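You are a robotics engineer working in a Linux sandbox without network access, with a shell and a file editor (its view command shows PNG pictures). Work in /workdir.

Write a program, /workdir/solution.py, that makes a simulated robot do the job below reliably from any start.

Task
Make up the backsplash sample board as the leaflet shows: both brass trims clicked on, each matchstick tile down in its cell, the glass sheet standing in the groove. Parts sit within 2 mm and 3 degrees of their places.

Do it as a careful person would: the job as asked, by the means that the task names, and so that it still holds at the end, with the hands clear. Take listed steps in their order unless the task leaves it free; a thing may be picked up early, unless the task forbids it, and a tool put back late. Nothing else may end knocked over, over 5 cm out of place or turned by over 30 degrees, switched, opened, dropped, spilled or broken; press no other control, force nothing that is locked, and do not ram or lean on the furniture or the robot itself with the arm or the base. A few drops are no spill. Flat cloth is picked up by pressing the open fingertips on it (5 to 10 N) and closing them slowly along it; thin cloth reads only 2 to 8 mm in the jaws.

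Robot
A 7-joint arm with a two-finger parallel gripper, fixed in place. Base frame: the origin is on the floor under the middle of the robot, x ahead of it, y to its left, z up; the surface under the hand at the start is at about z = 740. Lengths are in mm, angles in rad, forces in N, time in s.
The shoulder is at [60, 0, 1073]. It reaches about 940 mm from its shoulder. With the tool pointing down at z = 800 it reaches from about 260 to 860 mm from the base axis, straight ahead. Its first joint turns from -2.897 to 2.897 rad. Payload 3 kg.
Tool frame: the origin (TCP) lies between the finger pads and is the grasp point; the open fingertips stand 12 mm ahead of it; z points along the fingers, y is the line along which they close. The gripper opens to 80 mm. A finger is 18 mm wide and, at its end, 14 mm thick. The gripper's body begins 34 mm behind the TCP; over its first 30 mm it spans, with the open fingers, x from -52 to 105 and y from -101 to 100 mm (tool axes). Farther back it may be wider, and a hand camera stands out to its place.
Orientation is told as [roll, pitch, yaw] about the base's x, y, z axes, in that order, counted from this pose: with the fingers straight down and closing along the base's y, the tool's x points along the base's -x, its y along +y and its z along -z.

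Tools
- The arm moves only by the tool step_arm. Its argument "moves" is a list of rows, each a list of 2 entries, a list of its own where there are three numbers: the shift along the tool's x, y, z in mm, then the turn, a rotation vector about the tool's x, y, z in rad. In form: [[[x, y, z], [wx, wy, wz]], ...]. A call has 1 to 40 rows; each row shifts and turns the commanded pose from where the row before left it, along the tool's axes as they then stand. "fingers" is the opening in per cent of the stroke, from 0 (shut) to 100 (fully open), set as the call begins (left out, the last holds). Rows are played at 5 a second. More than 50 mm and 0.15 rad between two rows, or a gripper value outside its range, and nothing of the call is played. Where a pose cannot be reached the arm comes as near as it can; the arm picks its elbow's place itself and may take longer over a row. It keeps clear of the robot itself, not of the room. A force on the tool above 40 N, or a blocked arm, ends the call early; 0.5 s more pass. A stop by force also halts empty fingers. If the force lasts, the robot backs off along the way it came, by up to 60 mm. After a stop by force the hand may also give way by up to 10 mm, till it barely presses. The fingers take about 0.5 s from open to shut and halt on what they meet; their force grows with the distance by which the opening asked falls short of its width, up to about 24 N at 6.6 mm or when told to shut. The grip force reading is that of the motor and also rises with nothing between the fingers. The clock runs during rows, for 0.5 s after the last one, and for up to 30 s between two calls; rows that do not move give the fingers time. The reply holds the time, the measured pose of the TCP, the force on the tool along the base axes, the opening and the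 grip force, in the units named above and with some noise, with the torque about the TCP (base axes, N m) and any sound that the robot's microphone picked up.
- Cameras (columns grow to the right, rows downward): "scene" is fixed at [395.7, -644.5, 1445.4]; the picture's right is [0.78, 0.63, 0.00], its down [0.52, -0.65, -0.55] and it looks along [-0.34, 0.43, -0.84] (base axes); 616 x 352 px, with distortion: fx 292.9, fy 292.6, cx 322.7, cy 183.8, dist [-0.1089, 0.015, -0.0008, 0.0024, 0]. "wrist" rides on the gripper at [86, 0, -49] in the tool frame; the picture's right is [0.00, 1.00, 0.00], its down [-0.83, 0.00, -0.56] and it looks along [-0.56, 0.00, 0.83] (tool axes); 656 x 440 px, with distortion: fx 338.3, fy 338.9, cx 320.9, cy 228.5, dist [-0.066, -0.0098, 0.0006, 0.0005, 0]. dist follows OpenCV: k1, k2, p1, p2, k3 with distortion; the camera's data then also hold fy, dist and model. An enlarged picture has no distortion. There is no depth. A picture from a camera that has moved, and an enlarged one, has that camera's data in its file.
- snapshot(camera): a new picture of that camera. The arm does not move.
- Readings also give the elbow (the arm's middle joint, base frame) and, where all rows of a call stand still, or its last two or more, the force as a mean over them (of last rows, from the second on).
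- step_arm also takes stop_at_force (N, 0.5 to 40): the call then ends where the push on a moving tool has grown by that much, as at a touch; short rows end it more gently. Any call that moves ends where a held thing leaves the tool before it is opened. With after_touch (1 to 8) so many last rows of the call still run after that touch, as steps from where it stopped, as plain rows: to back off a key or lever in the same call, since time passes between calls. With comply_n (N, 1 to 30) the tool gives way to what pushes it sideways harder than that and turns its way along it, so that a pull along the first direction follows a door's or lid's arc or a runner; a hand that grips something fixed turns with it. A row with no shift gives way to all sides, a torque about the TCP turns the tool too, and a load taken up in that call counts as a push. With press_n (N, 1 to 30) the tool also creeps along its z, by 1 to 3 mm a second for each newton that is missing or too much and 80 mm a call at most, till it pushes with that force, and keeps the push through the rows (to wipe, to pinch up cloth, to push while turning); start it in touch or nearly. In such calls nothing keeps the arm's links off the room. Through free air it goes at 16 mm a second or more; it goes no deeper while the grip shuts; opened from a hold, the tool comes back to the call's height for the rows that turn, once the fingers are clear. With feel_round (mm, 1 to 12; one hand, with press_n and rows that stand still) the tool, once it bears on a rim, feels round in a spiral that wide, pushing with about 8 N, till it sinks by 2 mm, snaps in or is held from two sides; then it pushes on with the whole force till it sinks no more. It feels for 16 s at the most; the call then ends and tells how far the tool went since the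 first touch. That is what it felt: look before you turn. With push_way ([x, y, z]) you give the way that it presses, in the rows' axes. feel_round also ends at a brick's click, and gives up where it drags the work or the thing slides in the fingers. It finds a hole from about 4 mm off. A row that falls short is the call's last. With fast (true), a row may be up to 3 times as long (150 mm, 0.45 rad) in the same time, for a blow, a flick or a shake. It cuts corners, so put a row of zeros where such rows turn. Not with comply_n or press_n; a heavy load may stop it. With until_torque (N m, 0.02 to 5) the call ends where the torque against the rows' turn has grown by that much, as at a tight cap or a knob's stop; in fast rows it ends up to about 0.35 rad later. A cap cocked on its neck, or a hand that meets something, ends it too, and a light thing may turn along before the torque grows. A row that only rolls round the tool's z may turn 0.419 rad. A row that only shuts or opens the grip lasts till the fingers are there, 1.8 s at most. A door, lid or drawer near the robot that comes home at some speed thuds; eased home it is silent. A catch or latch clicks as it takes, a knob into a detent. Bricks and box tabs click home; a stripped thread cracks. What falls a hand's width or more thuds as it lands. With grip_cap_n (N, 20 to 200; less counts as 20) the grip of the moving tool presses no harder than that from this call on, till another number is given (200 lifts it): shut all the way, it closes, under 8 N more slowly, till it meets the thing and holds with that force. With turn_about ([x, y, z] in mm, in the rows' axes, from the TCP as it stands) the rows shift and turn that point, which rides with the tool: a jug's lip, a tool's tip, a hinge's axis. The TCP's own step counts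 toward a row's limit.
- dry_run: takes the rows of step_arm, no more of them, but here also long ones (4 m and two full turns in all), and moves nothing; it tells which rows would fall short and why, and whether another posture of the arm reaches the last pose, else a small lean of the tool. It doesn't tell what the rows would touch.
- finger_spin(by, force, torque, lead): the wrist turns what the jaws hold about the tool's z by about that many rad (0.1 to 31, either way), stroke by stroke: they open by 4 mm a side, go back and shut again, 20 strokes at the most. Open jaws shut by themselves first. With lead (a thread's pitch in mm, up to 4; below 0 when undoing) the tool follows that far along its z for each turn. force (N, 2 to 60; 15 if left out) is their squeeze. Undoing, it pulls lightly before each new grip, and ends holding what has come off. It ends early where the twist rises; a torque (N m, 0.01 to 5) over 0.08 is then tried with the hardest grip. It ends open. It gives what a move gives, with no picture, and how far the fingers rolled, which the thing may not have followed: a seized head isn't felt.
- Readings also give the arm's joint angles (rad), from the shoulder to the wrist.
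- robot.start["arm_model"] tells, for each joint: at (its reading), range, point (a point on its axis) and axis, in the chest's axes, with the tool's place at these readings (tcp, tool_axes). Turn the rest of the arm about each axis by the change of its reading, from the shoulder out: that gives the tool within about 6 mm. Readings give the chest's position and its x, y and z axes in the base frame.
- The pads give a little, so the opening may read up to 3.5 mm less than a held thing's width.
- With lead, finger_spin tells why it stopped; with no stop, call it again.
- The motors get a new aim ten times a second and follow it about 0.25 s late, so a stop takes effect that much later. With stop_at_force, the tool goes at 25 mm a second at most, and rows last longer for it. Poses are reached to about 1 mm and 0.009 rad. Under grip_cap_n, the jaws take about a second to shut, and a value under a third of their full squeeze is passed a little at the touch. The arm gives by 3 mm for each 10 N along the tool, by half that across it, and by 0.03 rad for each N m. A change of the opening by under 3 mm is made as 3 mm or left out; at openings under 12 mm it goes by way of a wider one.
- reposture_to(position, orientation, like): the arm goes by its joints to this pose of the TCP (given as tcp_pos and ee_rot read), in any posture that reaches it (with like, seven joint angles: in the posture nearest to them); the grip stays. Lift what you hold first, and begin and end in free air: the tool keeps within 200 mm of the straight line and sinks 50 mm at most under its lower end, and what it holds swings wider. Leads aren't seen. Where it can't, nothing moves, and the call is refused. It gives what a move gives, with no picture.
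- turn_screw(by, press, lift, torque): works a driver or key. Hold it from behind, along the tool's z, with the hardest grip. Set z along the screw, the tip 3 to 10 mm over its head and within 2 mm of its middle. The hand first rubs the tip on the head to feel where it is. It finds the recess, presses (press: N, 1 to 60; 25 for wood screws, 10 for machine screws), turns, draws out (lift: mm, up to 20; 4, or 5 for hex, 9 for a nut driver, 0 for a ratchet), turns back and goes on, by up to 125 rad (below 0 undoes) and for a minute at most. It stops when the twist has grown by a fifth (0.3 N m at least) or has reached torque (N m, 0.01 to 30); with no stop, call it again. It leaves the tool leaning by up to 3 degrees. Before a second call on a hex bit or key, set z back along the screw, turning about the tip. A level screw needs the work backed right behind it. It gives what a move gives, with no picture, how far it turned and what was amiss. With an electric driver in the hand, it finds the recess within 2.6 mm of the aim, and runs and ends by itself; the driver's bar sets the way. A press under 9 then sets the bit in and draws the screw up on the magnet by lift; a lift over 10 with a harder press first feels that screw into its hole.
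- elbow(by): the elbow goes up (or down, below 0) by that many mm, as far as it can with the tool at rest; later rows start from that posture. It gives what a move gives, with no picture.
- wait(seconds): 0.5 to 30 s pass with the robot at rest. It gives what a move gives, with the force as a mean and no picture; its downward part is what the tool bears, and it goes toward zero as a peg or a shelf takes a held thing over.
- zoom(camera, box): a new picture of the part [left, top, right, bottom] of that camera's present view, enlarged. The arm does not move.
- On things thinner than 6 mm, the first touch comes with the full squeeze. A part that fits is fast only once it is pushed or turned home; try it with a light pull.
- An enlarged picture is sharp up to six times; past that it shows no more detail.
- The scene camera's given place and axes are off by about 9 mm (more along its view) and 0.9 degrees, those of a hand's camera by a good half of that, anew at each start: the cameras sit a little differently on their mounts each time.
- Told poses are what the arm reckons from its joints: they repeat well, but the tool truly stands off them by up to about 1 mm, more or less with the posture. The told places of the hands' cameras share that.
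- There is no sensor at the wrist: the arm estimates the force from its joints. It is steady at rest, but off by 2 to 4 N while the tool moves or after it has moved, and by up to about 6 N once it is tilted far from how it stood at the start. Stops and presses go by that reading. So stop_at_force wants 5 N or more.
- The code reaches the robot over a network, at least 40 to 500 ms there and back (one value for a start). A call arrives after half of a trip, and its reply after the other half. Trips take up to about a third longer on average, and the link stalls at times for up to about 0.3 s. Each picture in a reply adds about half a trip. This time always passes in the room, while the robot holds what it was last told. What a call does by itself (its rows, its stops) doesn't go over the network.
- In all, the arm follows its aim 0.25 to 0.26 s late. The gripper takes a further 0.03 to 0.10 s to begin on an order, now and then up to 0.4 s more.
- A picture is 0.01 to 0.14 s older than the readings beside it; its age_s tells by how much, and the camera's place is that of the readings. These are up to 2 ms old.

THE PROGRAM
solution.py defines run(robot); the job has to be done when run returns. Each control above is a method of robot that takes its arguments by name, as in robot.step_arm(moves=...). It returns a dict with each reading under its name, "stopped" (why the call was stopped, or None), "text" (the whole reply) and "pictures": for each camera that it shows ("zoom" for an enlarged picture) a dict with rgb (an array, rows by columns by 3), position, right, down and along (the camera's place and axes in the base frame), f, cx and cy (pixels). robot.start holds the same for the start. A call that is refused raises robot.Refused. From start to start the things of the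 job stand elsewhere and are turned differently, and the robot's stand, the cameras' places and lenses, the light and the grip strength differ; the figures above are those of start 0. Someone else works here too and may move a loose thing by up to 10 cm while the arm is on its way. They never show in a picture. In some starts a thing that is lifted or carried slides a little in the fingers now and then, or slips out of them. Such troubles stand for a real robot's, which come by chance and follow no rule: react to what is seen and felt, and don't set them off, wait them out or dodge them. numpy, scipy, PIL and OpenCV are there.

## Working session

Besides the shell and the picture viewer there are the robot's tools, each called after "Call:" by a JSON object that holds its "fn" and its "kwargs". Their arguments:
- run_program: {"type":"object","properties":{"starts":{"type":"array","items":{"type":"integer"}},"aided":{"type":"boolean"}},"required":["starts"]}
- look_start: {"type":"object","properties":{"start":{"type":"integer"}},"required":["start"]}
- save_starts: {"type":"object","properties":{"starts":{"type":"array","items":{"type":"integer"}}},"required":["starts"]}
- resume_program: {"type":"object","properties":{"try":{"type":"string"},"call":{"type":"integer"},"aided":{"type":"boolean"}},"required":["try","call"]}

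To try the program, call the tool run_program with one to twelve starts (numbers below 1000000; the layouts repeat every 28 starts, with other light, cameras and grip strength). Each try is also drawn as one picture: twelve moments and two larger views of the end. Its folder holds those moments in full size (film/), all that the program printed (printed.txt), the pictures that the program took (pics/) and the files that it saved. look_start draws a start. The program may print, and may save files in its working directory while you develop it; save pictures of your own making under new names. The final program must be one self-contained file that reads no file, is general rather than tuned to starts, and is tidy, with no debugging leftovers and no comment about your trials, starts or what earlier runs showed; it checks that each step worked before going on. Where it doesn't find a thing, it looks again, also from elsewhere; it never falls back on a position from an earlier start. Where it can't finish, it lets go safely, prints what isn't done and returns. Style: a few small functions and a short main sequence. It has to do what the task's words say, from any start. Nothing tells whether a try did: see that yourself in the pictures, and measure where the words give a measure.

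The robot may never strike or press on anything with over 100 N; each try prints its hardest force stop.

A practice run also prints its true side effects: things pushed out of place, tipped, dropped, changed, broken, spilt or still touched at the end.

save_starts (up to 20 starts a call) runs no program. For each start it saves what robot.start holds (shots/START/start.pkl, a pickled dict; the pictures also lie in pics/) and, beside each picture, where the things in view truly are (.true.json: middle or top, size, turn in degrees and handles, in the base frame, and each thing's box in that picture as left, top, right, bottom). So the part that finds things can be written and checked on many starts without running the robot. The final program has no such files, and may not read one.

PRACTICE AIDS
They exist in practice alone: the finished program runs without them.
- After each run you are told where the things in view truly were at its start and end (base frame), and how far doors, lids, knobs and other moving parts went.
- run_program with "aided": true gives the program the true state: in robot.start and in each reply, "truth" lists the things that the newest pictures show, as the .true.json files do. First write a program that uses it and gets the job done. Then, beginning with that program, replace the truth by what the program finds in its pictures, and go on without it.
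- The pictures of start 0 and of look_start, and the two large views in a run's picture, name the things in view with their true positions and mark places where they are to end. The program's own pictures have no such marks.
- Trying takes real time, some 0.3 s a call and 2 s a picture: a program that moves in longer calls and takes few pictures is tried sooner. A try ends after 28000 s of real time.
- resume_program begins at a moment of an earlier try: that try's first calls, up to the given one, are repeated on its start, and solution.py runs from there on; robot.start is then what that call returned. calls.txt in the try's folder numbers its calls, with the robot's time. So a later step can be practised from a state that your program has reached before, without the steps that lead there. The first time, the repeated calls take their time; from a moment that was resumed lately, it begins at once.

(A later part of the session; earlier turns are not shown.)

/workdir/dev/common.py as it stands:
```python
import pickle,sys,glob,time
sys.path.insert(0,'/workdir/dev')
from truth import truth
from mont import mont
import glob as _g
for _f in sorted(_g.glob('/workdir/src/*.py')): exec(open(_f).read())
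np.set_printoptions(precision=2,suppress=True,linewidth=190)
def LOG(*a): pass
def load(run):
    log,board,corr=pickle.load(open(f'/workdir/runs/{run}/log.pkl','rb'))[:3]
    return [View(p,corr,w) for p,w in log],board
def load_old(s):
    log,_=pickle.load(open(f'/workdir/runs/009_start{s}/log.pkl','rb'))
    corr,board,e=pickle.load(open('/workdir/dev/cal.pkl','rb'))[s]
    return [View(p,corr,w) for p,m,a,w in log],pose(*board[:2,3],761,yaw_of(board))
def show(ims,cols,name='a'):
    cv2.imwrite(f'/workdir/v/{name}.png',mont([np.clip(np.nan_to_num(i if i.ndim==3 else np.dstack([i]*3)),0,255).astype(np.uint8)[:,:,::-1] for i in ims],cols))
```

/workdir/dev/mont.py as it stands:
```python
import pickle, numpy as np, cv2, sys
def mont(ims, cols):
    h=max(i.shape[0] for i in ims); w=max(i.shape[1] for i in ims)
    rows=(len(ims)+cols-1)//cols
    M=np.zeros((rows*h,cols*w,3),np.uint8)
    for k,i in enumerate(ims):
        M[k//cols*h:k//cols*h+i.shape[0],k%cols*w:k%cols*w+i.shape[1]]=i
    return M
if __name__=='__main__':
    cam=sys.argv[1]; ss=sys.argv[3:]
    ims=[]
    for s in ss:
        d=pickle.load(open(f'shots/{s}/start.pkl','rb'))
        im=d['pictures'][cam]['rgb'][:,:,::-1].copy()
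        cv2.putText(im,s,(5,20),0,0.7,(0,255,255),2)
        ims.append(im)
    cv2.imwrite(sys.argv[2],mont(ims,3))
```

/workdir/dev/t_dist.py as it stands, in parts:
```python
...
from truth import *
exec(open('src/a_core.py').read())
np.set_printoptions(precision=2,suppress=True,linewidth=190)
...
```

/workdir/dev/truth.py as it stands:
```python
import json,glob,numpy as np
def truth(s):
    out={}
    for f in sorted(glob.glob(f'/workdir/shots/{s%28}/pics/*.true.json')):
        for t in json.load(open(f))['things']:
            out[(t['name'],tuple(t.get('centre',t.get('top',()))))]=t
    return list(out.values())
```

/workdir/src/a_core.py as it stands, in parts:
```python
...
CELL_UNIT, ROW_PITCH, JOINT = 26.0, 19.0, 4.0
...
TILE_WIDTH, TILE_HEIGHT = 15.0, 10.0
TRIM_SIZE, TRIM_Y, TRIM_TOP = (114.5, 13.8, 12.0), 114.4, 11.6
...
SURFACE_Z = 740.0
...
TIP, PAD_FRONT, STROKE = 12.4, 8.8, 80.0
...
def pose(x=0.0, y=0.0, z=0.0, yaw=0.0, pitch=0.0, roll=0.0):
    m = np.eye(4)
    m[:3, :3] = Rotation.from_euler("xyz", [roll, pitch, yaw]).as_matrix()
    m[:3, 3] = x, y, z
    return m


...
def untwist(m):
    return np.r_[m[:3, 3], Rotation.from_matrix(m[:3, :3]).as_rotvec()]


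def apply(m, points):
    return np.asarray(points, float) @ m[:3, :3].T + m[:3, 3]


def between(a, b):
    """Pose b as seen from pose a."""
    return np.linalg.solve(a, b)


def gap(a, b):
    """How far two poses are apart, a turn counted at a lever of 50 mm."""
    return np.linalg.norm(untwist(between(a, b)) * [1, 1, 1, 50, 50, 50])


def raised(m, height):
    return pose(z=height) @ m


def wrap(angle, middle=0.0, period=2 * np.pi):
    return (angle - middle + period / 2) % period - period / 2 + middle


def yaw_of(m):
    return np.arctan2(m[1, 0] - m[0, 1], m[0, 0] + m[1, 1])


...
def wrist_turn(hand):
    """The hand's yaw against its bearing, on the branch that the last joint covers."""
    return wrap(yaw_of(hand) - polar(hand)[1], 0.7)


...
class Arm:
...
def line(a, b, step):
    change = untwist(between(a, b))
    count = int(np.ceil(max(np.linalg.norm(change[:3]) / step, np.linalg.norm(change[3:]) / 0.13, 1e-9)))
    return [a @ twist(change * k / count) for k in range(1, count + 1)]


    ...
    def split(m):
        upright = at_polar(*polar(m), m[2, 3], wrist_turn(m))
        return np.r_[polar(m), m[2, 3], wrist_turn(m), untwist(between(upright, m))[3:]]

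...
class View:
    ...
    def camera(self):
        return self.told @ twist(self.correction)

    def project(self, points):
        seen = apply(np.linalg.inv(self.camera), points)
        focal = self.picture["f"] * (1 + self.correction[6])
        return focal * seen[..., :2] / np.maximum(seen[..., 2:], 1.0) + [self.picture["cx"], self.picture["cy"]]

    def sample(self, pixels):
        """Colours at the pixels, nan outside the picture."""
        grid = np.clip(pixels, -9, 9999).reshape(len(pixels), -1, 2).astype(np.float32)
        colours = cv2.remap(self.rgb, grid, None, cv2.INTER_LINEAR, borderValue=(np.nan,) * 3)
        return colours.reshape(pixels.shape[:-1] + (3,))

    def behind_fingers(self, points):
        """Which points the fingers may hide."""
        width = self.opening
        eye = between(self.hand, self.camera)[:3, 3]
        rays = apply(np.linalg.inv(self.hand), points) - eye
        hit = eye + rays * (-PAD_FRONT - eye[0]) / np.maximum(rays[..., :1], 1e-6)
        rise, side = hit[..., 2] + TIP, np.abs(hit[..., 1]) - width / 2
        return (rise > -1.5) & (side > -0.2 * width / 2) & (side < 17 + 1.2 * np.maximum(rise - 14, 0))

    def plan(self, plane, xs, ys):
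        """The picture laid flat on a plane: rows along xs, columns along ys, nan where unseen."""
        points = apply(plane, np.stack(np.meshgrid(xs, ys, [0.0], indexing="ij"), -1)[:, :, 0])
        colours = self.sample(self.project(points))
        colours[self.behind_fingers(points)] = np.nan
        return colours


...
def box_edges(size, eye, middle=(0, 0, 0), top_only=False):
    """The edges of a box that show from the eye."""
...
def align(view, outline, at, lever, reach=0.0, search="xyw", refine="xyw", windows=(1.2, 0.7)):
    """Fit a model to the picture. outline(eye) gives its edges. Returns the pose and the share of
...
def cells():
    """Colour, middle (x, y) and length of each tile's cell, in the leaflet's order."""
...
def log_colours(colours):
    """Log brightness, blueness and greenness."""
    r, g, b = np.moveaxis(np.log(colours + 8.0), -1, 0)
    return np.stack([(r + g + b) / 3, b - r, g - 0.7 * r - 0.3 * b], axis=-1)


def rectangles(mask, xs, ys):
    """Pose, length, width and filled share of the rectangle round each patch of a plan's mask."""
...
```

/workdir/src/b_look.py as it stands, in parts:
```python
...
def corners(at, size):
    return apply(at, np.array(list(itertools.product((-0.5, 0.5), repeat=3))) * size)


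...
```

Call:
{"fn": "run_program", "kwargs": {"starts": [19], "aided": true}}

```text
start 19: the program ran to its end; ended at 168 s after 82 calls; force stops 1, the hardest at 40 N; side effects: none; picture: runs/012_start19/film.png
truly, at the start (base frame, mm): medium matchstick tile middle [772.0, 523.0, 745.0], turned -43.0 degrees; short matchstick tile middle [404.0, -255.0, 745.0], turned -17.0 degrees; medium matchstick tile middle [447.0, 122.0, 745.0], turned -160.0 degrees; long matchstick tile middle [463.0, -39.0, 745.0], turned 150.0 degrees; long matchstick tile middle [738.0, 430.0, 745.0], turned 17.0 degrees; short matchstick tile middle [656.0, 495.0, 745.0], turned -23.0 degrees; medium matchstick tile middle [593.0, -224.0, 745.0], turned 106.0 degrees; medium matchstick tile middle [770.0, -340.0, 745.0], turned 122.0 degrees; medium matchstick tile middle [661.0, 337.0, 745.0], turned 115.0 degrees; medium matchstick tile middle [563.0, 470.0, 745.0], turned -83.0 degrees; short matchstick tile middle [589.0, 376.0, 745.0], turned -21.0 degrees; long matchstick tile middle [515.0, 282.0, 745.0], turned -34.0 degrees; long matchstick tile middle [775.0, 66.0, 745.0], turned 94.0 degrees; short matchstick tile middle [775.0, -189.0, 745.0], turned 136.0 degrees; long matchstick tile middle [859.0, -165.0, 745.0], turned 119.0 degrees; short matchstick tile middle [651.0, -289.0, 745.0], turned -55.0 degrees
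truly, at the end (base frame, mm): medium matchstick tile middle [772.0, 523.0, 745.0], turned -43.0 degrees; short matchstick tile middle [404.0, -255.0, 745.0], turned -17.0 degrees; medium matchstick tile middle [447.0, 122.0, 745.0], turned -160.0 degrees; long matchstick tile middle [738.0, 430.0, 745.0], turned 17.0 degrees; short matchstick tile middle [656.0, 495.0, 745.0], turned -23.0 degrees; medium matchstick tile middle [593.0, -225.0, 745.0], turned 105.0 degrees; medium matchstick tile middle [770.0, -340.0, 745.0], turned 122.0 degrees; medium matchstick tile middle [661.0, 337.0, 745.0], turned 115.0 degrees; medium matchstick tile middle [563.0, 470.0, 745.0], turned -83.0 degrees; short matchstick tile middle [589.0, 376.0, 745.0], turned -21.0 degrees; long matchstick tile middle [515.0, 282.0, 745.0], turned -34.0 degrees; long matchstick tile middle [775.0, 66.0, 745.0], turned 94.0 degrees; short matchstick tile middle [775.0, -189.0, 745.0], turned 136.0 degrees; long matchstick tile middle [859.0, -165.0, 745.0], turned 119.0 degrees; short matchstick tile middle [651.0, -289.0, 745.0], turned -55.0 degrees; glass sheet middle [678.0, -98.0, 793.0], turned -4.0 degrees
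medium matchstick tile [772.0, 523.0, 745.0] [74.0, 15.0, 10.0]
short matchstick tile [404.0, -255.0, 745.0] [48.0, 15.0, 10.0]
medium matchstick tile [447.0, 122.0, 745.0] [74.0, 15.0, 10.0]
long matchstick tile [463.0, -39.0, 745.0] [100.0, 15.0, 10.0]
long matchstick tile [738.0, 430.0, 745.0] [100.0, 15.0, 10.0]
short matchstick tile [656.0, 495.0, 745.0] [48.0, 15.0, 10.0]
medium matchstick tile [593.0, -224.0, 745.0] [74.0, 15.0, 10.0]
medium matchstick tile [770.0, -340.0, 745.0] [74.0, 15.0, 10.0]
medium matchstick tile [661.0, 337.0, 745.0] [74.0, 15.0, 10.0]
medium matchstick tile [563.0, 470.0, 745.0] [74.0, 15.0, 10.0]
short matchstick tile [589.0, 376.0, 745.0] [48.0, 15.0, 10.0]
long matchstick tile [515.0, 282.0, 745.0] [100.0, 15.0, 10.0]
long matchstick tile [775.0, 66.0, 745.0] [100.0, 15.0, 10.0]
short matchstick tile [775.0, -189.0, 745.0] [48.0, 15.0, 10.0]
long matchstick tile [859.0, -165.0, 745.0] [100.0, 15.0, 10.0]
short matchstick tile [651.0, -289.0, 745.0] [48.0, 15.0, 10.0]
touch -20 0 [499.8, -400.0, 754.6] 754.5 [-0.1, -0.3, 0.3] [-0.07, -0.04, 0.08]
touch -28 0 [500.0, -399.9, 755.2] 755.2 [0.0, -0.8, 0.6] [-0.03, -0.02, 0.12]
touch -35 0 [499.6, -400.4, 755.2] 755.2 [2.3, -1.7, 0.7] [-0.09, 0.18, 0.15]
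touch 0 22 [499.1, -400.3, 756.6] 756.5 [-1.4, -0.3, 1.3] [0.02, -0.31, -0.04]
touch 0 30 [499.8, -400.1, 763.3] 763.2 [-1.2, 0.5, 0.3] [0.01, -0.26, -0.18]
touch 36 0 [438.3, -399.5, 755.2] 755.2 [-2.1, 0.0, 1.1] [0.1, -0.24, -0.1]
touch 44 0 [437.9, -399.4, 755.2] 755.2 [-1.6, 0.7, 2.0] [0.01, -0.23, 0.03]
touch 52 0 [437.8, -398.9, 754.7] 754.7 [-0.7, 0.4, 2.1] [0.09, -0.15, -0.02]
drag 0 2 (-40, 0) 4 z 0.2 [-1.3, 1.3, 5.6] [3.1, 0.4, 4.8] [-36.   0.] 106.0 0
drag 0 4 (40, 0) 4 z 0.0 [-3.2, 1.1, 10.5] [-5.3, -0.2, 10.3] [40.  0.] 106.0 0
drag 0 3 (-40, 0) 10 z 0.0 [-1.7, 1.0, 8.0] [3.6, -0.4, 6.0] [-39.  -1.] 106.0 0
drag 0 3 (0, -40) 4 z 0.0 [-1.8, 1.3, 7.4] [0.4, 0.5, 0.1] [ 1. -1.] 106.0 0
drag 0 3 (40, 0) 4 z 0.2 [-1.5, 1.5, 7.9] [-3.4, 0.0, 7.7] [35.  0.] 106.0 0
drag 30 2 (-40, 0) 4 z 1.1 [-0.6, -0.8, 4.8] [2.4, -0.6, 4.4] [-40.   0.] 106.0 0
drag 30 3 (40, 0) 4 z 1.0 [0.1, -0.6, 6.7] [-3.0, -1.1, 7.5] [39.  1.] 105.0 0
```

```bash
cd /workdir && grep -n -i -E "stop|force|N\b" runs/012_start19/calls.txt | head; sed -n 1,3p runs/012_start19/calls.txt; cat > src/c_see.py <<'E'


# ---------------------------------------------------------------- finding the parts

@dataclass(eq=False)
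class Part:
    """A tile (by its colour), a trim or the glass, and where it is or has to go."""
    kind: str
    size: tuple
    at: np.ndarray
    share: float = 0.0

    def outline(self, eye):
        return box_edges(self.size, eye)

    def like(self, other):
        return self.kind == other.kind and self.size[0] == other.size[0]


def tile_size(units):
    return units * CELL_UNIT - JOINT, TILE_WIDTH, TILE_HEIGHT


def face_points(size, grow=0.0):
    """A grid of points on a box's top, its rim moved out by grow."""
    xs, ys = (np.linspace(-s / 2 - grow, s / 2 + grow, n) for s, n in zip(size, (12, 3)))
    return np.stack(np.meshgrid(xs, ys, [size[2] / 2], indexing="ij"), -1).reshape(-1, 3)


def stand_out(colours, step):
    """How each point of a plan differs in log colour from its surroundings."""
    features = log_colours(cv2.GaussianBlur(colours, (0, 0), 1.0))
    features -= np.nanmedian(features[::8, ::8], axis=(0, 1))
    gains = np.array([40, 150, 400])
    coded = np.clip(np.nan_to_num(features) * gains + 128, 0, 255).astype(np.uint8)
    return features - (cv2.medianBlur(coded, int(35 / step) * 2 + 1) - 128.0) / gains


def kind_of(difference):
    """What a thing is, by how its log colour differs from that of the wood."""
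    bright, blue, green = difference
    if green > 0.35:
        return "teal"
    if blue > 0.95:
        return "blue"
    if blue > 0.12:
        return "white" if bright > -0.2 else "grey"
    return "brass" if green > 0.03 else "wood"


def colour_at(view, points):
    return np.nanmedian(log_colours(view.sample(view.project(points))), axis=0)


def spot_parts(view):
    """The tiles and trims that lie on the table in a view from above."""
    eye = view.camera[:3, 3]
    step = (eye[2] - SURFACE_Z) / 340
    xs, ys = (middle + step * np.arange(-360, 360) for middle in eye[:2])
    difference = stand_out(view.plan(pose(z=SURFACE_Z + 6), xs, ys), step)
    guesses, found = [], []
    for channel, level in ((1, 0.3), (1, 0.15), (1, 0.7), (2, 0.35), (2, 0.06), (2, 0.035)):
        mask = (difference[..., channel] > level).astype(np.uint8)
        mask = cv2.morphologyEx(mask, cv2.MORPH_OPEN, cv2.getStructuringElement(cv2.MORPH_ELLIPSE, (5, 5)))
        for at, length, width, filled in rectangles(mask, xs, ys):
            if 38 < length < 135 and 8 < width < 32 and filled > 0.6:
                size = TRIM_SIZE if level < 0.1 else tile_size(int(np.clip(round(length / CELL_UNIT), 2, 4)))
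                at = raised(at, SURFACE_Z + size[2] / 2)
                if abs(length - size[0] - 3) < 16 and not any(g.size == size and gap(g.at, at) < 3 for g in guesses):
                    guesses.append(Part("", size, at))
    for part in guesses:
        rim = apply(part.at, face_points(part.size, 7.0))
        if np.isfinite(view.sample(view.project(rim))).all() and not view.behind_fingers(rim).any():
            part.at, part.share = align(view, part.outline, part.at, part.size[0] / 2, 4.0)
            wood = colour_at(view, apply(part.at, np.delete(face_points(part.size, 16.0), np.s_[1::3], 0)))
            part.kind = kind_of(colour_at(view, apply(part.at, face_points(part.size, -3.0))) - wood)
            part.note = colour_at(view, apply(part.at, face_points(part.size, -3.0))) - wood
            if part.share > 0.55 and part.kind != "wood" and (part.kind == "brass") == (part.size == TRIM_SIZE):
                found.append(part)
    return best_of(found)


def best_of(parts):
    """Of parts that claim the same place, the one that the pictures bear out best."""
    kept = []
    for part in sorted(parts, key=lambda p: -p.share - p.size[0] / 200):
        if not any(np.all(np.abs(between(k.at, part.at)[:2, 3]) < (k.size[0] / 2, 8)) for k in kept):
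            kept.append(part)
    return kept
E
cat > dev/t_spot.py <<'E'
exec(open('/workdir/dev/common.py').read())
runs=sys.argv[1:] or ['010_start0','010_start4','010_start11','010_start19']
notes={}
for run in runs:
    if run.startswith('old'): s=int(run[3:]); views,board=load_old(s); views=[views[0]]+views[-6:]
    else: s=int(run.split('start')[1]); views,board=load(run); views=views[8:15] if len(views)>15 else views[-7:]
    T=[t for t in truth(s) if 'tile' in t['name']]; t0=time.time()
    allp=[];errs=[];false=[]
    for k,v in enumerate(views):
        for p in spot_parts(v):
            allp.append(p); notes.setdefault(p.kind,[]).append(np.r_[p.note,p.share])
            if p.kind=='brass': continue
            t=min(T,key=lambda t:np.hypot(*(np.array(t['centre'][:2])-p.at[:2,3])))
            d=p.at[:2,3]-t['centre'][:2]
            if np.hypot(*d)>4 or t['size'][0]!=p.size[0]: false.append((k,p.kind,p.size[0],p.at[:2,3].round().tolist(),round(p.share,2),round(np.hypot(*d))))
            else: errs.append(np.r_[d,np.degrees(wrap(yaw_of(p.at)-np.radians(t['yaw']),0,np.pi))])
    best=best_of(allp)
    from collections import Counter
    want=Counter((c,l-4) for c,m,l in cells()); want[('brass',TRIM_SIZE[0])]=2
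    have=Counter((p.kind,p.size[0]) for p in best)
    print(run,'%.1fs'%(time.time()-t0),len(allp),'err',np.mean(errs,0),np.std(errs,0),'missing',dict(want-have),'extra',dict(have-want),false)
for k,v in notes.items(): print(k,len(v),np.min(v,0),np.median(v,0),np.max(v,0))
E
python dev/t_spot.py 010_start0 010_start4 010_start11 010_start19 old1 old2 old3 old5 old7 old13 old17 2>&1 | grep -v Warn
```

```text
1 7.2 s step_arm
2 7.5 s snapshot
3 14.3 s step_arm
010_start0 2.8s 75 err [ 1.97  0.11 -0.04] [0.77 1.03 0.44] missing {} extra {('white', 100.0): 1, ('white', 74.0): 3, ('white', 48.0): 7} [(0, 'white', 74.0, [767.0, -166.0], np.float64(0.65), 42), (0, 'white', 48.0, [244.0, -133.0], np.float64(0.68), 183), (0, 'white', 48.0, [65.0, -586.0], np.float64(0.63), 432), (1, 'white', 48.0, [695.0, -271.0], np.float64(0.62), 8), (1, 'white', 48.0, [658.0, -294.0], np.float64(0.58), 43), (1, 'white', 48.0, [464.0, -209.0], np.float64(0.57), 70), (2, 'teal', 48.0, [745.0, -24.0], np.float64(0.9), 26), (2, 'white', 74.0, [712.0, 314.0], np.float64(0.6), 134), (3, 'teal', 48.0, [740.0, -15.0], np.float64(0.82), 36), (3, 'white', 48.0, [832.0, 1.0], np.float64(0.57), 84), (4, 'white', 74.0, [780.0, -240.0], np.float64(0.75), 94), (5, 'white', 100.0, [761.0, -246.0], np.float64(0.73), 73), (6, 'white', 100.0, [754.0, -253.0], np.float64(0.58), 66), (6, 'white', 74.0, [539.0, -867.0], np.float64(0.58), 445), (6, 'white', 48.0, [825.0, -178.0], np.float64(0.7), 88), (6, 'white', 48.0, [864.0, -112.0], np.float64(0.65), 112)]
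010_start4 2.3s 70 err [0.35 0.16 0.09] [0.62 0.63 0.56] missing {('blue', 100.0): 1} extra {('grey', 100.0): 1, ('brass', 114.5): 1, ('white', 100.0): 1, ('white', 48.0): 5, ('grey', 48.0): 2} [(0, 'white', 48.0, [53.0, -587.0], np.float64(0.85), 377), (1, 'grey', 48.0, [648.0, -435.0], np.float64(0.9), 26), (1, 'grey', 48.0, [483.0, 442.0], np.float64(0.9), 25), (1, 'white', 48.0, [685.0, -291.0], np.float64(0.57), 67), (2, 'white', 48.0, [724.0, 63.0], np.float64(0.88), 122), (2, 'white', 48.0, [721.0, -1.0], np.float64(0.8), 178), (2, 'white', 48.0, [591.0, 93.0], np.float64(0.78), 94), (3, 'grey', 48.0, [796.0, -0.0], np.float64(0.8), 176), (3, 'grey', 48.0, [949.0, 235.0], np.float64(0.75), 252), (3, 'white', 74.0, [782.0, 29.0], np.float64(0.58), 186), (4, 'white', 74.0, [790.0, 119.0], np.float64(0.69), 144), (4, 'white', 48.0, [786.0, 43.0], np.float64(0.6), 179), (5, 'white', 74.0, [703.0, 273.0], np.float64(0.87), 7), (5, 'white', 100.0, [788.0, 76.0], np.float64(0.58), 161), (6, 'white', 48.0, [480.0, -867.0], np.float64(0.72), 442), (6, 'white', 48.0, [460.0, -163.0], np.float64(0.65), 158)]
010_start11 1.5s 39 err [-0.49  1.78 -0.06] [1.   0.56 0.52] missing {('white', 74.0): 1} extra {('white', 48.0): 1} [(2, 'white', 48.0, [626.0, 313.0], np.float64(0.67), 84), (5, 'white', 48.0, [28.0, 892.0], np.float64(0.62), 212)]
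010_start19 2.5s 68 err [0.64 0.17 0.07] [0.61 0.58 0.42] missing {} extra {('white', 74.0): 2, ('white', 48.0): 7} [(0, 'white', 74.0, [474.0, -45.0], np.float64(0.58), 13), (1, 'white', 48.0, [535.0, -269.0], np.float64(0.63), 74), (2, 'white', 74.0, [792.0, 331.0], np.float64(0.58), 113), (3, 'blue', 48.0, [773.0, 101.0], np.float64(0.75), 35), (3, 'white', 48.0, [688.0, 190.0], np.float64(0.7), 150), (4, 'grey', 74.0, [854.0, -153.0], np.float64(0.78), 14), (4, 'white', 74.0, [843.0, 87.0], np.float64(0.6), 71), (4, 'white', 48.0, [959.0, -50.0], np.float64(0.68), 153), (5, 'grey', 48.0, [713.0, 414.0], np.float64(0.78), 30), (5, 'white', 48.0, [911.0, -188.0], np.float64(0.62), 57), (5, 'white', 48.0, [714.0, -195.0], np.float64(0.58), 61), (5, 'white', 48.0, [902.0, -145.0], np.float64(0.57), 47), (6, 'white', 48.0, [538.0, -279.0], np.float64(0.7), 77)]
old1 2.2s 66 err [-0.95 -0.13 -0.12] [0.58 0.57 0.45] missing {} extra {('white', 48.0): 7, ('grey', 48.0): 1} [(0, 'white', 48.0, [753.0, -460.0], np.float64(0.6), 187), (0, 'white', 48.0, [734.0, -359.0], np.float64(0.58), 93), (3, 'white', 48.0, [542.0, -317.0], np.float64(0.87), 128), (3, 'white', 48.0, [334.0, -435.0], np.float64(0.6), 120), (4, 'blue', 48.0, [209.0, -561.0], np.float64(0.68), 120), (4, 'grey', 48.0, [554.0, -304.0], np.float64(0.63), 114), (4, 'white', 48.0, [574.0, -798.0], np.float64(0.56), 223), (4, 'white', 48.0, [538.0, -688.0], np.float64(0.56), 148), (5, 'blue', 48.0, [208.0, -561.0], np.float64(0.93), 120), (5, 'white', 48.0, [435.0, -777.0], np.float64(0.7), 82), (6, 'grey', 74.0, [347.0, -185.0], np.float64(0.92), 10), (6, 'blue', 48.0, [209.0, -562.0], np.float64(0.73), 121), (6, 'white', 48.0, [-183.0, -987.0], np.float64(0.7), 431)]
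old2 2.5s 75 err [-0.4  -0.44  0.08] [1.   1.26 0.55] missing {} extra {('white', 74.0): 3, ('teal', 48.0): 1, ('white', 48.0): 4, ('grey', 48.0): 2} [(0, 'grey', 74.0, [688.0, -454.0], np.float64(0.9), 13), (0, 'white', 74.0, [958.0, 94.0], np.float64(0.72), 246), (0, 'white', 48.0, [963.0, -24.0], np.float64(0.73), 295), (2, 'grey', 48.0, [936.0, 280.0], np.float64(0.58), 237), (3, 'grey', 48.0, [1094.0, 13.0], np.float64(0.73), 399), (3, 'white', 74.0, [922.0, 68.0], np.float64(0.6), 217), (3, 'teal', 48.0, [1107.0, 86.0], np.float64(0.72), 395), (4, 'grey', 48.0, [535.0, 363.0], np.float64(0.8), 10), (4, 'white', 74.0, [808.0, -288.0], np.float64(0.58), 75), (4, 'white', 48.0, [785.0, -246.0], np.float64(0.67), 56), (4, 'white', 48.0, [943.0, -74.0], np.float64(0.58), 287), (5, 'white', 74.0, [797.0, -292.0], np.float64(0.7), 65), (6, 'white', 48.0, [670.0, -183.0], np.float64(0.63), 110)]
old3 2.5s 68 err [-0.21  0.79  0.01] [0.74 0.83 0.59] missing {} extra {('white', 74.0): 1, ('white', 48.0): 4, ('grey', 48.0): 2} [(0, 'white', 48.0, [988.0, -167.0], np.float64(0.87), 298), (0, 'white', 48.0, [557.0, -321.0], np.float64(0.67), 6), (1, 'white', 48.0, [541.0, 657.0], np.float64(0.65), 368), (2, 'white', 100.0, [786.0, 194.0], np.float64(0.77), 126), (3, 'white', 48.0, [605.0, 65.0], np.float64(0.65), 73), (4, 'white', 74.0, [950.0, -131.0], np.float64(0.58), 301), (4, 'white', 48.0, [946.0, -242.0], np.float64(0.65), 218), (5, 'grey', 48.0, [358.0, 105.0], np.float64(0.87), 25), (6, 'grey', 48.0, [633.0, -904.0], np.float64(0.82), 395), (6, 'grey', 48.0, [250.0, -101.0], np.float64(0.6), 186)]
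old5 2.2s 69 err [-0.37 -1.98 -0.15] [0.89 0.69 0.82] missing {('grey', 100.0): 1} extra {('white', 100.0): 1, ('white', 74.0): 1, ('white', 48.0): 6, ('grey', 48.0): 1} [(0, 'white', 48.0, [645.0, -449.0], np.float64(1.0), 4), (0, 'blue', 48.0, [358.0, -370.0], np.float64(1.0), 4), (0, 'white', 48.0, [864.0, 158.0], np.float64(0.6), 119), (1, 'white', 48.0, [544.0, 687.0], np.float64(0.58), 261), (3, 'white', 48.0, [461.0, 384.0], np.float64(0.77), 12), (4, 'grey', 48.0, [579.0, 293.0], np.float64(0.85), 25), (4, 'white', 48.0, [972.0, -200.0], np.float64(0.63), 186), (4, 'white', 48.0, [987.0, -59.0], np.float64(0.57), 259), (5, 'white', 74.0, [782.0, -303.0], np.float64(0.7), 79), (5, 'white', 48.0, [875.0, -142.0], np.float64(0.58), 119), (5, 'white', 48.0, [636.0, -144.0], np.float64(0.57), 172), (6, 'blue', 100.0, [759.0, -387.0], np.float64(0.83), 4), (6, 'grey', 48.0, [250.0, -92.0], np.float64(0.58), 160)]
old7 2.6s 69 err [ 0.51  0.84 -0.29] [1.42 0.93 0.48] missing {} extra {('white', 100.0): 1, ('white', 48.0): 7, ('teal', 48.0): 1, ('grey', 48.0): 1} [(0, 'white', 48.0, [928.0, -88.0], np.float64(0.73), 219), (0, 'white', 48.0, [953.0, 52.0], np.float64(0.6), 317), (0, 'white', 48.0, [820.0, -29.0], np.float64(0.56), 185), (1, 'white', 100.0, [325.0, 83.0], np.float64(0.63), 149), (2, 'white', 74.0, [334.0, 80.0], np.float64(0.7), 143), (3, 'teal', 48.0, [1091.0, -31.0], np.float64(0.63), 389), (3, 'grey', 48.0, [953.0, 281.0], np.float64(0.62), 206), (4, 'white', 48.0, [240.0, -169.0], np.float64(0.67), 80), (4, 'white', 48.0, [882.0, -139.0], np.float64(0.65), 155), (5, 'white', 48.0, [779.0, -201.0], np.float64(0.63), 42), (6, 'white', 48.0, [265.0, -490.0], np.float64(0.65), 151)]
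old13 2.8s 76 err [ 1.68 -1.35 -0.06] [0.78 0.79 0.5 ] missing {} extra {('white', 100.0): 3, ('white', 74.0): 3, ('teal', 48.0): 1, ('white', 48.0): 3} [(0, 'white', 74.0, [941.0, 184.0], np.float64(0.57), 248), (0, 'white', 48.0, [937.0, 62.0], np.float64(0.57), 243), (3, 'teal', 48.0, [1094.0, 125.0], np.float64(0.73), 393), (4, 'grey', 48.0, [745.0, 366.0], np.float64(0.83), 35), (4, 'white', 74.0, [773.0, -197.0], np.float64(0.63), 80), (4, 'white', 48.0, [891.0, -21.0], np.float64(0.62), 204), (5, 'teal', 74.0, [628.0, 215.0], np.float64(0.9), 7), (5, 'white', 48.0, [772.0, -201.0], np.float64(0.7), 78), (6, 'white', 100.0, [523.0, -324.0], np.float64(0.69), 70), (6, 'white', 100.0, [646.0, -254.0], np.float64(0.63), 60), (6, 'blue', 48.0, [690.0, -39.0], np.float64(0.85), 3), (6, 'white', 100.0, [746.0, -157.0], np.float64(0.58), 81), (6, 'white', 48.0, [744.0, -249.0], np.float64(0.8), 54), (6, 'white', 74.0, [852.0, -244.0], np.float64(0.65), 45)]
old17 2.6s 66 err [ 0.57 -1.26  0.02] [0.55 0.58 0.38] missing {} extra {('white', 74.0): 2, ('white', 100.0): 1, ('grey', 74.0): 1, ('white', 48.0): 10} [(0, 'white', 48.0, [755.0, 435.0], np.float64(0.9), 16), (0, 'white', 48.0, [581.0, 266.0], np.float64(0.58), 93), (1, 'white', 48.0, [-224.0, 980.0], np.float64(0.67), 438), (1, 'white', 48.0, [-114.0, 996.0], np.float64(0.62), 393), (2, 'white', 48.0, [341.0, 378.0], np.float64(0.72), 85), (2, 'white', 48.0, [297.0, 337.0], np.float64(0.62), 69), (3, 'white', 100.0, [568.0, 325.0], np.float64(0.63), 137), (3, 'white', 48.0, [341.0, 375.0], np.float64(0.8), 82), (3, 'white', 74.0, [428.0, 267.0], np.float64(0.67), 82), (3, 'grey', 74.0, [746.0, 731.0], np.float64(0.58), 264), (3, 'white', 48.0, [302.0, 335.0], np.float64(0.68), 64), (4, 'white', 48.0, [346.0, 376.0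], np.float64(0.82), 82), (4, 'white', 48.0, [304.0, 336.0], np.float64(0.73), 62), (4, 'white', 48.0, [540.0, 312.0], np.float64(0.7), 117), (4, 'white', 48.0, [784.0, 700.0], np.float64(0.63), 248), (4, 'white', 48.0, [467.0, 6.0], np.float64(0.63), 198), (4, 'white', 48.0, [439.0, 271.0], np.float64(0.58), 91), (6, 'white', 74.0, [639.0, -129.0], np.float64(0.58), 311), (6, 'white', 48.0, [855.0, -19.0], np.float64(0.65), 209), (6, 'white', 48.0, [1098.0, -218.0], np.float64(0.58), 479)]
teal 146 [-1.03  0.46  0.39  0.57] [-0.38  1.53  0.78  0.92] [-0.17  1.81  0.99  1.  ]
white 279 [-0.19  0.13 -0.07  0.56] [0.36 0.52 0.04 0.72] [0.77 0.71 0.22 1.  ]
blue 133 [-0.81  0.96 -0.1   0.57] [-0.64  1.4  -0.03  0.8 ] [-0.43  1.61  0.01  1.  ]
grey 117 [-1.21  0.14 -0.08  0.58] [-0.45  0.62  0.04  0.83] [-0.26  0.94  0.21  1.  ]
brass 66 [-0.62 -0.33  0.05  0.57] [-0.13 -0.24  0.08  0.74] [0.53 0.1  0.12 0.94]
```

```bash
cd /workdir && cat > dev/t_x.py <<'E'
exec(open('/workdir/dev/common.py').read())
for run in ['010_start0','010_start4','010_start11','010_start19']:
    views,board=load(run); print(run,views[0].correction/[1,1,1,.003,.003,.003,.002])
    for k,v in enumerate(views):
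        b,sh=align(v,grid_edges,board,100,3,refine='xyw')
        b6,sh6=align(v,grid_edges,b,100,0,refine='xyzrpw')
        if sh>0.6 and k not in (0,1): print('  ',k,untwist(between(board,b))[[0,1,5]]*[1,1,57],'%.2f'%sh,untwist(between(board,b6))[2:5]*[1,57,57], '%.2f'%sh6)
E
python dev/t_x.py
```

```text
010_start0 [ 4.25 -0.2  -6.68  0.82  1.46 -0.84  0.4 ]
   2 [ 0.1   0.05 -0.02] 0.99 [-0.12  0.11  0.04] 1.00
   3 [-0.04  0.02 -0.03] 0.95 [ 0.13  0.16 -0.02] 0.95
   4 [-0.08  0.49 -0.02] 0.99 [0.03 0.2  0.01] 0.99
   5 [-0.04  0.22  0.03] 0.99 [-0.09 -0.05 -0.04] 0.99
   6 [ 0.06 -0.16 -0.02] 0.98 [-0.13 -0.07 -0.03] 0.93
   7 [ 0.03 -0.14  0.03] 1.00 [-0.19 -0.04 -0.32] 1.00
   8 [ 1.41 -1.12  0.18] 0.89 [-2.03  0.1   0.17] 0.92
   9 [1.36 0.19 0.12] 0.75 [ 1.63 -0.27 -0.35] 0.83
   10 [ 0.35  0.88 -0.06] 0.85 [-3.3  -0.29  0.12] 0.87
   12 [0.88 0.43 0.05] 0.61 [-0.71 -0.39 -0.57] 0.62
   13 [ 1.11 -0.07  0.03] 0.72 [-0.11 -0.03 -0.48] 0.73
010_start4 [ 1.19 -1.79 -7.26  0.69  0.71 -3.36 -1.43]
   2 [ 0.07 -0.02  0.01] 0.90 [-0.03  0.16 -0.1 ] 0.91
   3 [ 0.1  -0.    0.05] 0.96 [ 0.06 -0.01 -0.06] 0.95
   4 [-0.07  0.08  0.05] 1.00 [0.29 0.11 0.21] 1.00
   5 [-0.05  0.12 -0.01] 0.97 [-0.26  0.3  -0.17] 0.98
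   6 [ 0.01 -0.1   0.02] 0.92 [-0.31  0.11 -0.14] 0.91
   7 [0.01 0.01 0.02] 0.96 [ 0.12  0.06 -0.54] 0.96
   8 [2.15 0.27 0.06] 0.97 [-1.68  0.11  0.05] 0.97
   10 [ 0.93 -0.08  0.16] 0.92 [-1.17  0.14  0.23] 0.95
   12 [ 0.56 -0.01  0.16] 0.68 [ 0.29 -0.24 -0.71] 0.68
   13 [1.24 1.61 0.18] 0.68 [ 0.92 -0.2  -0.49] 0.66
010_start11 [ 0.49  3.12 -3.79  2.19  1.16  0.03  0.43]
   2 [-0.02 -0.28  0.  ] 0.96 [ 0.24 -0.08 -0.24] 0.97
   3 [ 0.14 -0.01 -0.02] 0.87 [-0.19  0.04  0.07] 0.87
   4 [ 0.02  0.11 -0.02] 0.89 [-0.26  0.04  0.08] 0.88
   5 [-0.04 -0.02 -0.01] 0.86 [ 0.15  0.14 -0.07] 0.86
   6 [-0.05  0.28 -0.01] 0.94 [0.24 0.17 0.01] 0.94
   7 [-0.03  0.09 -0.01] 0.98 [-0.32  0.01 -0.03] 0.99
   8 [ 0.08 -0.09 -0.02] 1.00 [-0.07 -0.04  0.02] 1.00
   9 [-0.01 -0.13  0.04] 1.00 [-0.02 -0.04 -0.16] 1.00
   10 [ 1.33  0.2  -0.06] 1.00 [-0.15 -0.19  0.34] 1.00
   11 [ 1.48  0.35 -0.04] 0.89 [0.16 0.27 0.43] 0.88
   12 [ 0.49  1.09 -0.02] 0.96 [-1.28  0.    0.08] 0.97
   13 [ 0.3   1.36 -0.02] 0.99 [0.48 0.23 0.02] 1.00
   14 [0.24 0.19 0.04] 0.97 [ 0.49  0.56 -0.2 ] 0.96
   15 [ 1.04  0.77 -0.04] 0.97 [-0.49 -0.14  0.04] 0.97
   16 [1.69 0.74 0.02] 1.00 [ 1.06 -0.26  0.09] 1.00
010_start19 [ 0.26  3.43  3.57 -3.21 -2.94  0.5  -0.13]
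   2 [-0.03 -0.06 -0.  ] 0.98 [-0.03  0.02 -0.1 ] 0.99
   3 [-0.11 -0.01 -0.03] 1.00 [-0.01  0.16  0.  ] 1.00
   4 [0.08 0.1  0.  ] 1.00 [0.23 0.15 0.03] 1.00
   5 [ 0.1   0.06 -0.  ] 0.97 [ 0.05  0.07 -0.11] 0.97
   6 [-0.06  0.04  0.  ] 0.97 [ 0.12  0.04 -0.18] 0.97
   7 [-0.01 -0.14  0.03] 1.00 [-0.05  0.03 -0.25] 1.00
   8 [1.1  0.41 0.01] 1.00 [-1.72  0.    0.08] 0.94
   9 [1.37 0.3  0.01] 0.93 [ 0.8  -0.14  0.26] 0.94
   10 [ 1.23 -0.24 -0.02] 0.94 [-0.4   0.11  0.12] 0.94
   12 [ 0.81 -0.02  0.09] 0.82 [-0.47  0.14 -0.1 ] 0.81
   13 [0.98 0.57 0.05] 0.79 [ 0.72 -0.62 -0.35] 0.80
```

```bash
cd /workdir && python - <<'E'
s=open('src/c_see.py').read()
a=s.index('def face_points'); b=s.index('def stand_out')
s=s[:a]+'''def top_points(size, inset):
    """A grid of points on a box's top."""
    xs, ys = (np.linspace(inset - s / 2, s / 2 - inset, n) for s, n in zip(size, (12, 3)))
    return np.stack(np.meshgrid(xs, ys, [size[2] / 2], indexing="ij"), -1).reshape(-1, 3)


def side_points(size, eye, distance):
    """Points beside each of a box's four sides that it does not hide from the eye."""
    half, sides = np.asarray(size) / 2, []
    for out in np.array([[1, 0, 0], [-1, 0, 0], [0, 1, 0], [0, -1, 0]]):
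        middle = out * (half + distance) + [0, 0, -half[2] if out @ eye > np.abs(out) @ half else half[2]]
        reach = 0.7 * half * np.cross(out, [0, 0, 1])
        sides.append(np.linspace(middle - reach, middle + reach, 9))
    return np.array(sides)


'''+s[b:]
a=s.index('def colour_at'); b=s.index('def spot_parts')
s=s[:a]+'''def colour_at(view, points):
    """The median log colour over the last axis of points; nan if any of them is out of sight."""
    colours = log_colours(view.sample(view.project(points)))
    colours[view.behind_fingers(points)] = np.nan
    return np.median(colours, axis=-2)


def identify(view, part):
    """What a box that was fitted to the view is; None unless it stands out on all four sides."""
    eye = between(part.at, view.camera)[:3, 3]
    top = colour_at(view, apply(part.at, top_points(part.size, 3.0)))
    sides = colour_at(view, apply(part.at, side_points(part.size, eye, 5.0)))
    wood = np.median(sides, axis=0)
    contrasts = np.linalg.norm((top - sides) * [0.2, 1, 3], axis=1)
    part.note = np.r_[top - wood, contrasts.min(), wood[1] - view.wood]
    if contrasts.min() > max(0.15, 0.4 * np.median(contrasts)):
        return kind_of(top - wood)


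'''+s[b:]
a=s.index('    for part in guesses:'); b=s.index('def best_of')
s=s[:a]+'''    for part in guesses:
        part.at, part.share = align(view, part.outline, part.at, part.size[0] / 2, 4.0)
        part.kind = identify(view, part)
        if part.share > 0.55 and part.kind and (part.kind == "brass") == (part.size == TRIM_SIZE):
            found.append(part)
    return best_of(found)


'''+s[b:]
s=s.replace('''return "brass" if green > 0.03 else "wood"''','''return "brass" if green > 0.03 else None''')
s=s.replace("if blue > 0.12:","if blue > 0.2:")
open('src/c_see.py','w').write(s)
E
cat > dev/t_spot.py <<'E'
exec(open('/workdir/dev/common.py').read())
from collections import Counter
runs=sys.argv[1:] or '010_start0 010_start4 010_start11 010_start19 old1 old2 old3 old5 old7 old13 old17'.split()
notes={};ims=[]
for run in runs:
    if run.startswith('old'): s=int(run[3:]); views,board=load_old(s); views=[views[0]]+views[-6:]
    else: s=int(run.split('start')[1]); views,board=load(run); views=[v for v in views if v.camera[2,3]>1140 and abs(wrist_turn(v.hand)-3.1)<.3][:7]
    T=[t for t in truth(s) if 'tile' in t['name']]; t0=time.time()
    allp=[];false=0
    wood=np.nanmedian([log_colours(v.plan(board@pose(z=-21),np.arange(-200,180,10.),np.arange(-450,450,10.))) for v in views],axis=(0,1,2))[1]
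    for k,v in enumerate(views):
        v.wood=wood
        for p in spot_parts(v):
            allp.append(p); ok=True
            if p.kind!='brass':
                t=min(T,key=lambda t:np.hypot(*(np.array(t['centre'][:2])-p.at[:2,3])))
                ok=np.hypot(*(p.at[:2,3]-t['centre'][:2]))<5 and t['size'][0]==p.size[0]
            notes.setdefault((p.kind,bool(ok)),[]).append(np.r_[p.note,p.share]); false+=not ok
            if not ok:
                im=v.rgb.copy(); cv2.polylines(im,[v.project(corners(p.at,p.size))[[1,3,7,5]].round().astype(np.int32)],True,(255,0,0),1)
                c=v.project(p.at[:3,3]); im=cv2.resize(cv2.getRectSubPix(im.astype(np.uint8),(100,100),tuple(c)),None,fx=1.5,fy=1.5)
                cv2.putText(im,'%s %.2f %.2f'%(p.kind[:2],p.share,p.note[4]),(2,12),0,0.45,(255,0,255),1); ims.append(im)
    best=best_of(allp)
    want=Counter((c,l-4) for c,m,l in cells()); want[('brass',TRIM_SIZE[0])]=2
    have=Counter((p.kind,p.size[0]) for p in best)
    print(run,len(allp),false,'missing',dict(want-have),'extra',sum((have-want).values()))
for k,v in sorted(notes.items()): print(k,len(v),np.min(v,0),np.median(v,0),np.max(v,0))
if ims: show(ims[:72],12)
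E
python dev/t_spot.py 2>&1 | grep -v Warn
```

```text
010_start0 63 2 missing {} extra 2
010_start4 56 1 missing {} extra 1
010_start11 54 0 missing {('blue', 48.0): 1} extra 1
010_start19 55 0 missing {} extra 0
old1 58 4 missing {('grey', 100.0): 1} extra 1
old2 64 3 missing {} extra 3
old3 62 1 missing {} extra 0
old5 61 1 missing {('grey', 100.0): 1} extra 2
old7 60 2 missing {} extra 2
old13 69 5 missing {} extra 2
old17 47 1 missing {} extra 1
('blue', False) 4 [-0.66  1.16 -0.03  0.85 -0.04  0.68] [-0.52  1.43 -0.02  1.42  0.    0.79] [-0.42  1.58 -0.    1.54  0.26  0.93]
('blue', True) 134 [-0.66  0.95 -0.08  0.78 -0.14  0.57] [-0.49  1.4  -0.03  1.36 -0.01  0.8 ] [-0.19  1.64  0.02  1.59  0.15  1.  ]
('brass', True) 67 [-0.5  -0.3   0.06  0.19 -0.12  0.57] [ 0.04 -0.23  0.09  0.33 -0.03  0.75] [0.73 0.2  0.14 0.41 0.08 0.97]
('grey', False) 8 [-0.72  0.21 -0.06  0.29  0.01  0.58] [-0.62  0.5   0.06  0.51  0.32  0.69] [-0.24  0.54  0.18  0.66  0.42  0.83]
('grey', True) 90 [-0.48  0.43 -0.07  0.33 -0.09  0.58] [-0.29  0.64  0.04  0.62 -0.04  0.88] [-0.2   0.94  0.06  0.92  0.18  1.  ]
('teal', False) 4 [-0.49  0.62  0.42  1.3  -0.02  0.63] [-0.43  0.63  0.43  1.36  0.29  0.72] [-0.26  1.39  0.67  2.13  0.33  0.9 ]
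('teal', True) 144 [-0.43  0.87  0.44  1.36 -0.13  0.57] [-0.21  1.54  0.79  2.8  -0.02  0.92] [0.01 1.81 0.99 3.43 0.2  1.  ]
('white', False) 4 [-0.08  0.37  0.02  0.23 -0.04  0.58] [0.17 0.43 0.04 0.28 0.09 0.64] [0.78 0.63 0.04 0.33 0.29 0.68]
('white', True) 194 [-0.2   0.36 -0.03  0.25 -0.09  0.57] [ 0.56  0.57  0.04  0.55 -0.    0.8 ] [0.88 0.73 0.06 0.72 0.15 1.  ]
```

View /workdir/v/a.png

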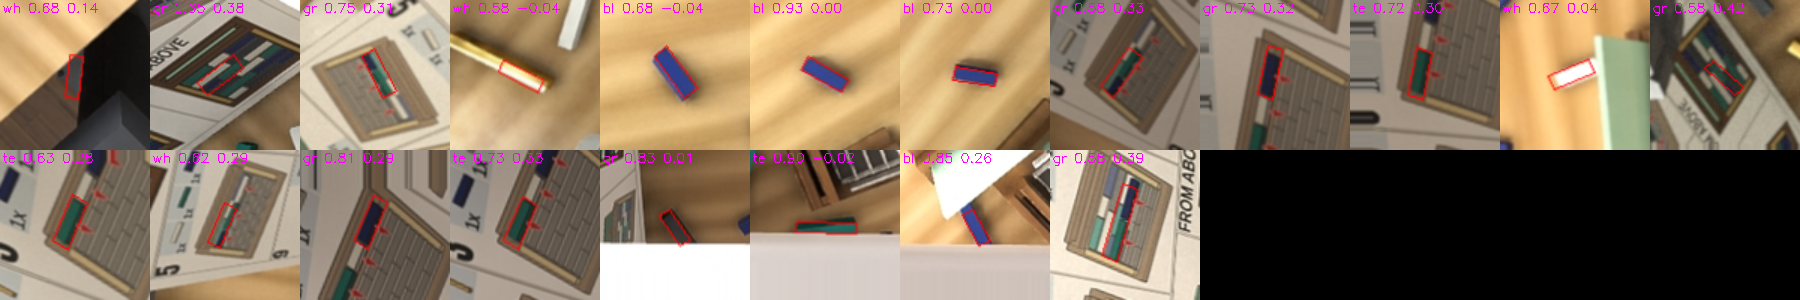

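```bash
cd /workdir && cat > dev/t_x.py <<'E'
exec(open('/workdir/dev/common.py').read())
runs='010_start0 010_start4 010_start11 010_start19 old1 old2 old3 old5 old7 old13 old17'.split()
rows=[]
for run in runs:
    if run.startswith('old'): s=int(run[3:]); views,board=load_old(s); views=[views[0]]+views[-6:]
    else: s=int(run.split('start')[1]); views,board=load(run); views=views[-7:]
    for k,v in enumerate(views):
        v.wood=0
        for p in spot_parts(v):
            top=colour_at(v,apply(p.at,top_points(p.size,3.0)))
            d=p.at[:3,3]-v.camera[:3,3]
            rows.append((p.kind,top,p.note,np.degrees(np.arctan2(np.hypot(*d[:2]),-d[2])),cv2.getRectSubPix(v.rgb.astype(np.uint8),(60,60),tuple(v.project(p.at[:3,3]))),run))
im=np.full((700,1400,3),255,np.uint8)
for kind,top,note,ang,patch,run in rows:
    c=patch[28:33,28:33].mean((0,1)).tolist()
    for p in ((int(350+note[0]*300),int(600-note[1]*300)),(int(700+(top[0]-3.2)*280),int(500-top[1]*300))):
        cv2.circle(im,p,4,c,-1); cv2.circle(im,p,5,(255,0,0) if ang>32 else (0,0,0),1)
for y in (0,0.5,1): cv2.line(im,(0,int(600-y*300)),(690,int(600-y*300)),(200,200,200)); cv2.line(im,(710,int(500-y*300)),(1400,int(500-y*300)),(200,200,200))
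for x in (-.5,0,.5): cv2.line(im,(int(350+x*300),0),(int(350+x*300),700),(200,200,200))
for x in (4,4.5,5,5.5): cv2.line(im,(int(700+(x-3.2)*280),0),(int(700+(x-3.2)*280),700),(200,200,200))
show([im],1)
E
python dev/t_x.py 2>&1 | grep -v Warn
```

```text
(no output)
```

View /workdir/v/a.png

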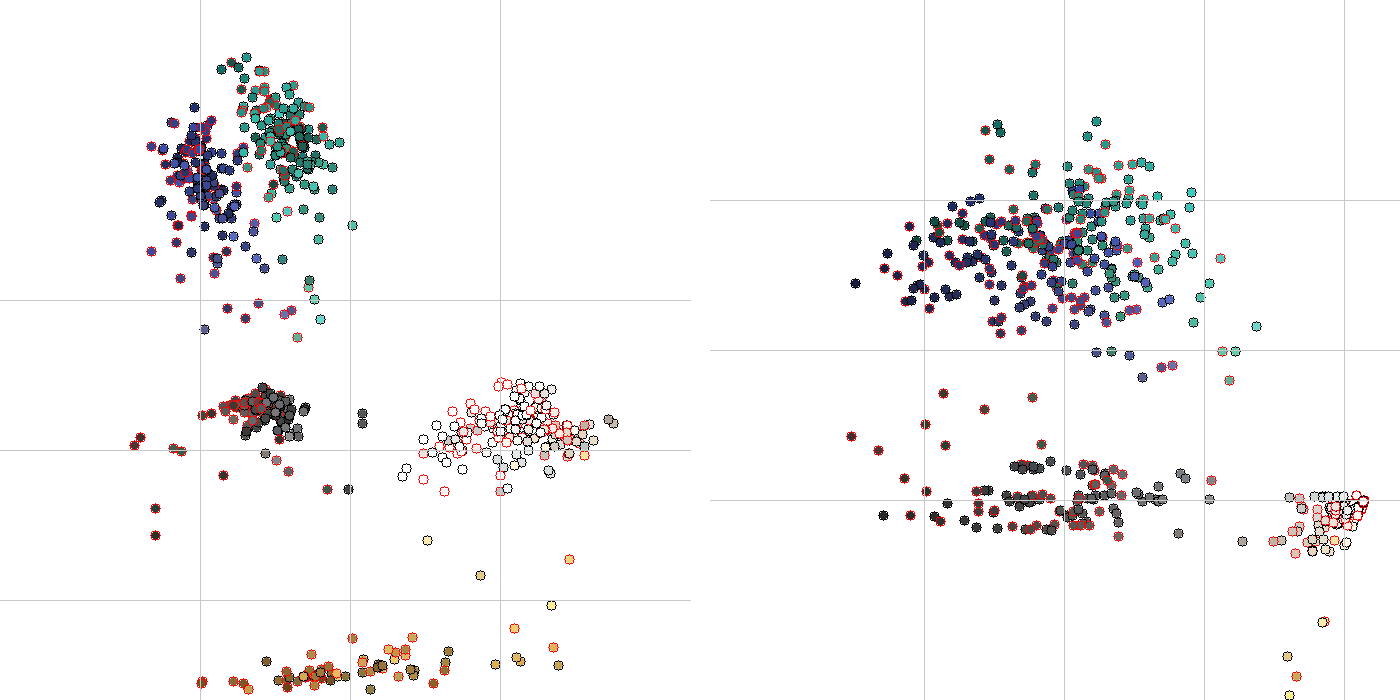

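```bash
cd /workdir && python - <<'E'
s=open('src/c_see.py').read()
a=s.index('def kind_of'); b=s.index('def colour_at')
s=s[:a]+'''def kind_of(colour, wood):
    """What a thing is, by its log colour and that of the wood round it."""
    bright, blue, green = colour - wood
    if green > 0.35:
        return "teal"
    if blue + colour[1] > 1.1:
        return "blue"
    if blue > 0.25:
        return "white" if bright + colour[0] > 5.32 else "grey"
    return "brass" if green > 0.03 else None


'''+s[b:]
s=s.replace("kind_of(top - wood)","kind_of(top, wood)").replace("    part.note = np.r_[top - wood, contrasts.min(), wood[1] - view.wood]\n","")
s=s.replace("    wood = np.median(sides, axis=0)\n","").replace("kind_of(top, wood)","kind_of(top, np.median(sides, axis=0))")
open('src/c_see.py','w').write(s)
s=open('src/a_core.py').read()
a=s.index('    def behind_fingers'); b=s.index('    def plan(')
s=s[:a]+'''    def behind_fingers(self, points):
        """Which points the fingers or the palm may hide."""
        eye = between(self.hand, self.camera)[:3, 3]
        rays = apply(np.linalg.inv(self.hand), points) - eye
        hit = eye + rays * (-PAD_FRONT - eye[0]) / np.maximum(rays[..., :1], 1e-6)
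        rise, side = hit[..., 2] + TIP, np.abs(hit[..., 1]) - self.opening / 2
        return (rise > 0) & (side > -0.2 * self.opening / 2) & (side < 16 + np.maximum(rise - 17, 0)) | (rise > 31)

'''+s[b:]
open('src/a_core.py','w').write(s)
E
cat > dev/t_x.py <<'E'
exec(open('/workdir/dev/common.py').read())
ims=[]
for run in '010_start0 010_start4 010_start11 010_start19'.split():
    views,board=load(run); views=views[-7:]
    xs,ys=np.arange(500,-400,-3.),np.arange(750,-750,-3.)
    F=np.array([log_colours(v.plan(board@pose(z=-21),xs,ys)) for v in views])
    wood=np.nanmedian(F[:,100:230,100:400],axis=(0,1,2))
    G=np.array([log_colours(v.plan(board@pose(z=76),xs,ys)) for v in views])
    ims+=[128+200*(np.nanmin(F[...,1],0)-wood[1]),128+600*(np.nanmin(F[...,2],0)-wood[2]),128+200*(np.nanmin(G[...,1],0)-wood[1]),128+600*(np.nanmin(G[...,2],0)-wood[2])]
show(ims,4)
E
python dev/t_x.py 2>&1 | grep -v -i -E "Warn|ims"
```

```text
(no output)
```

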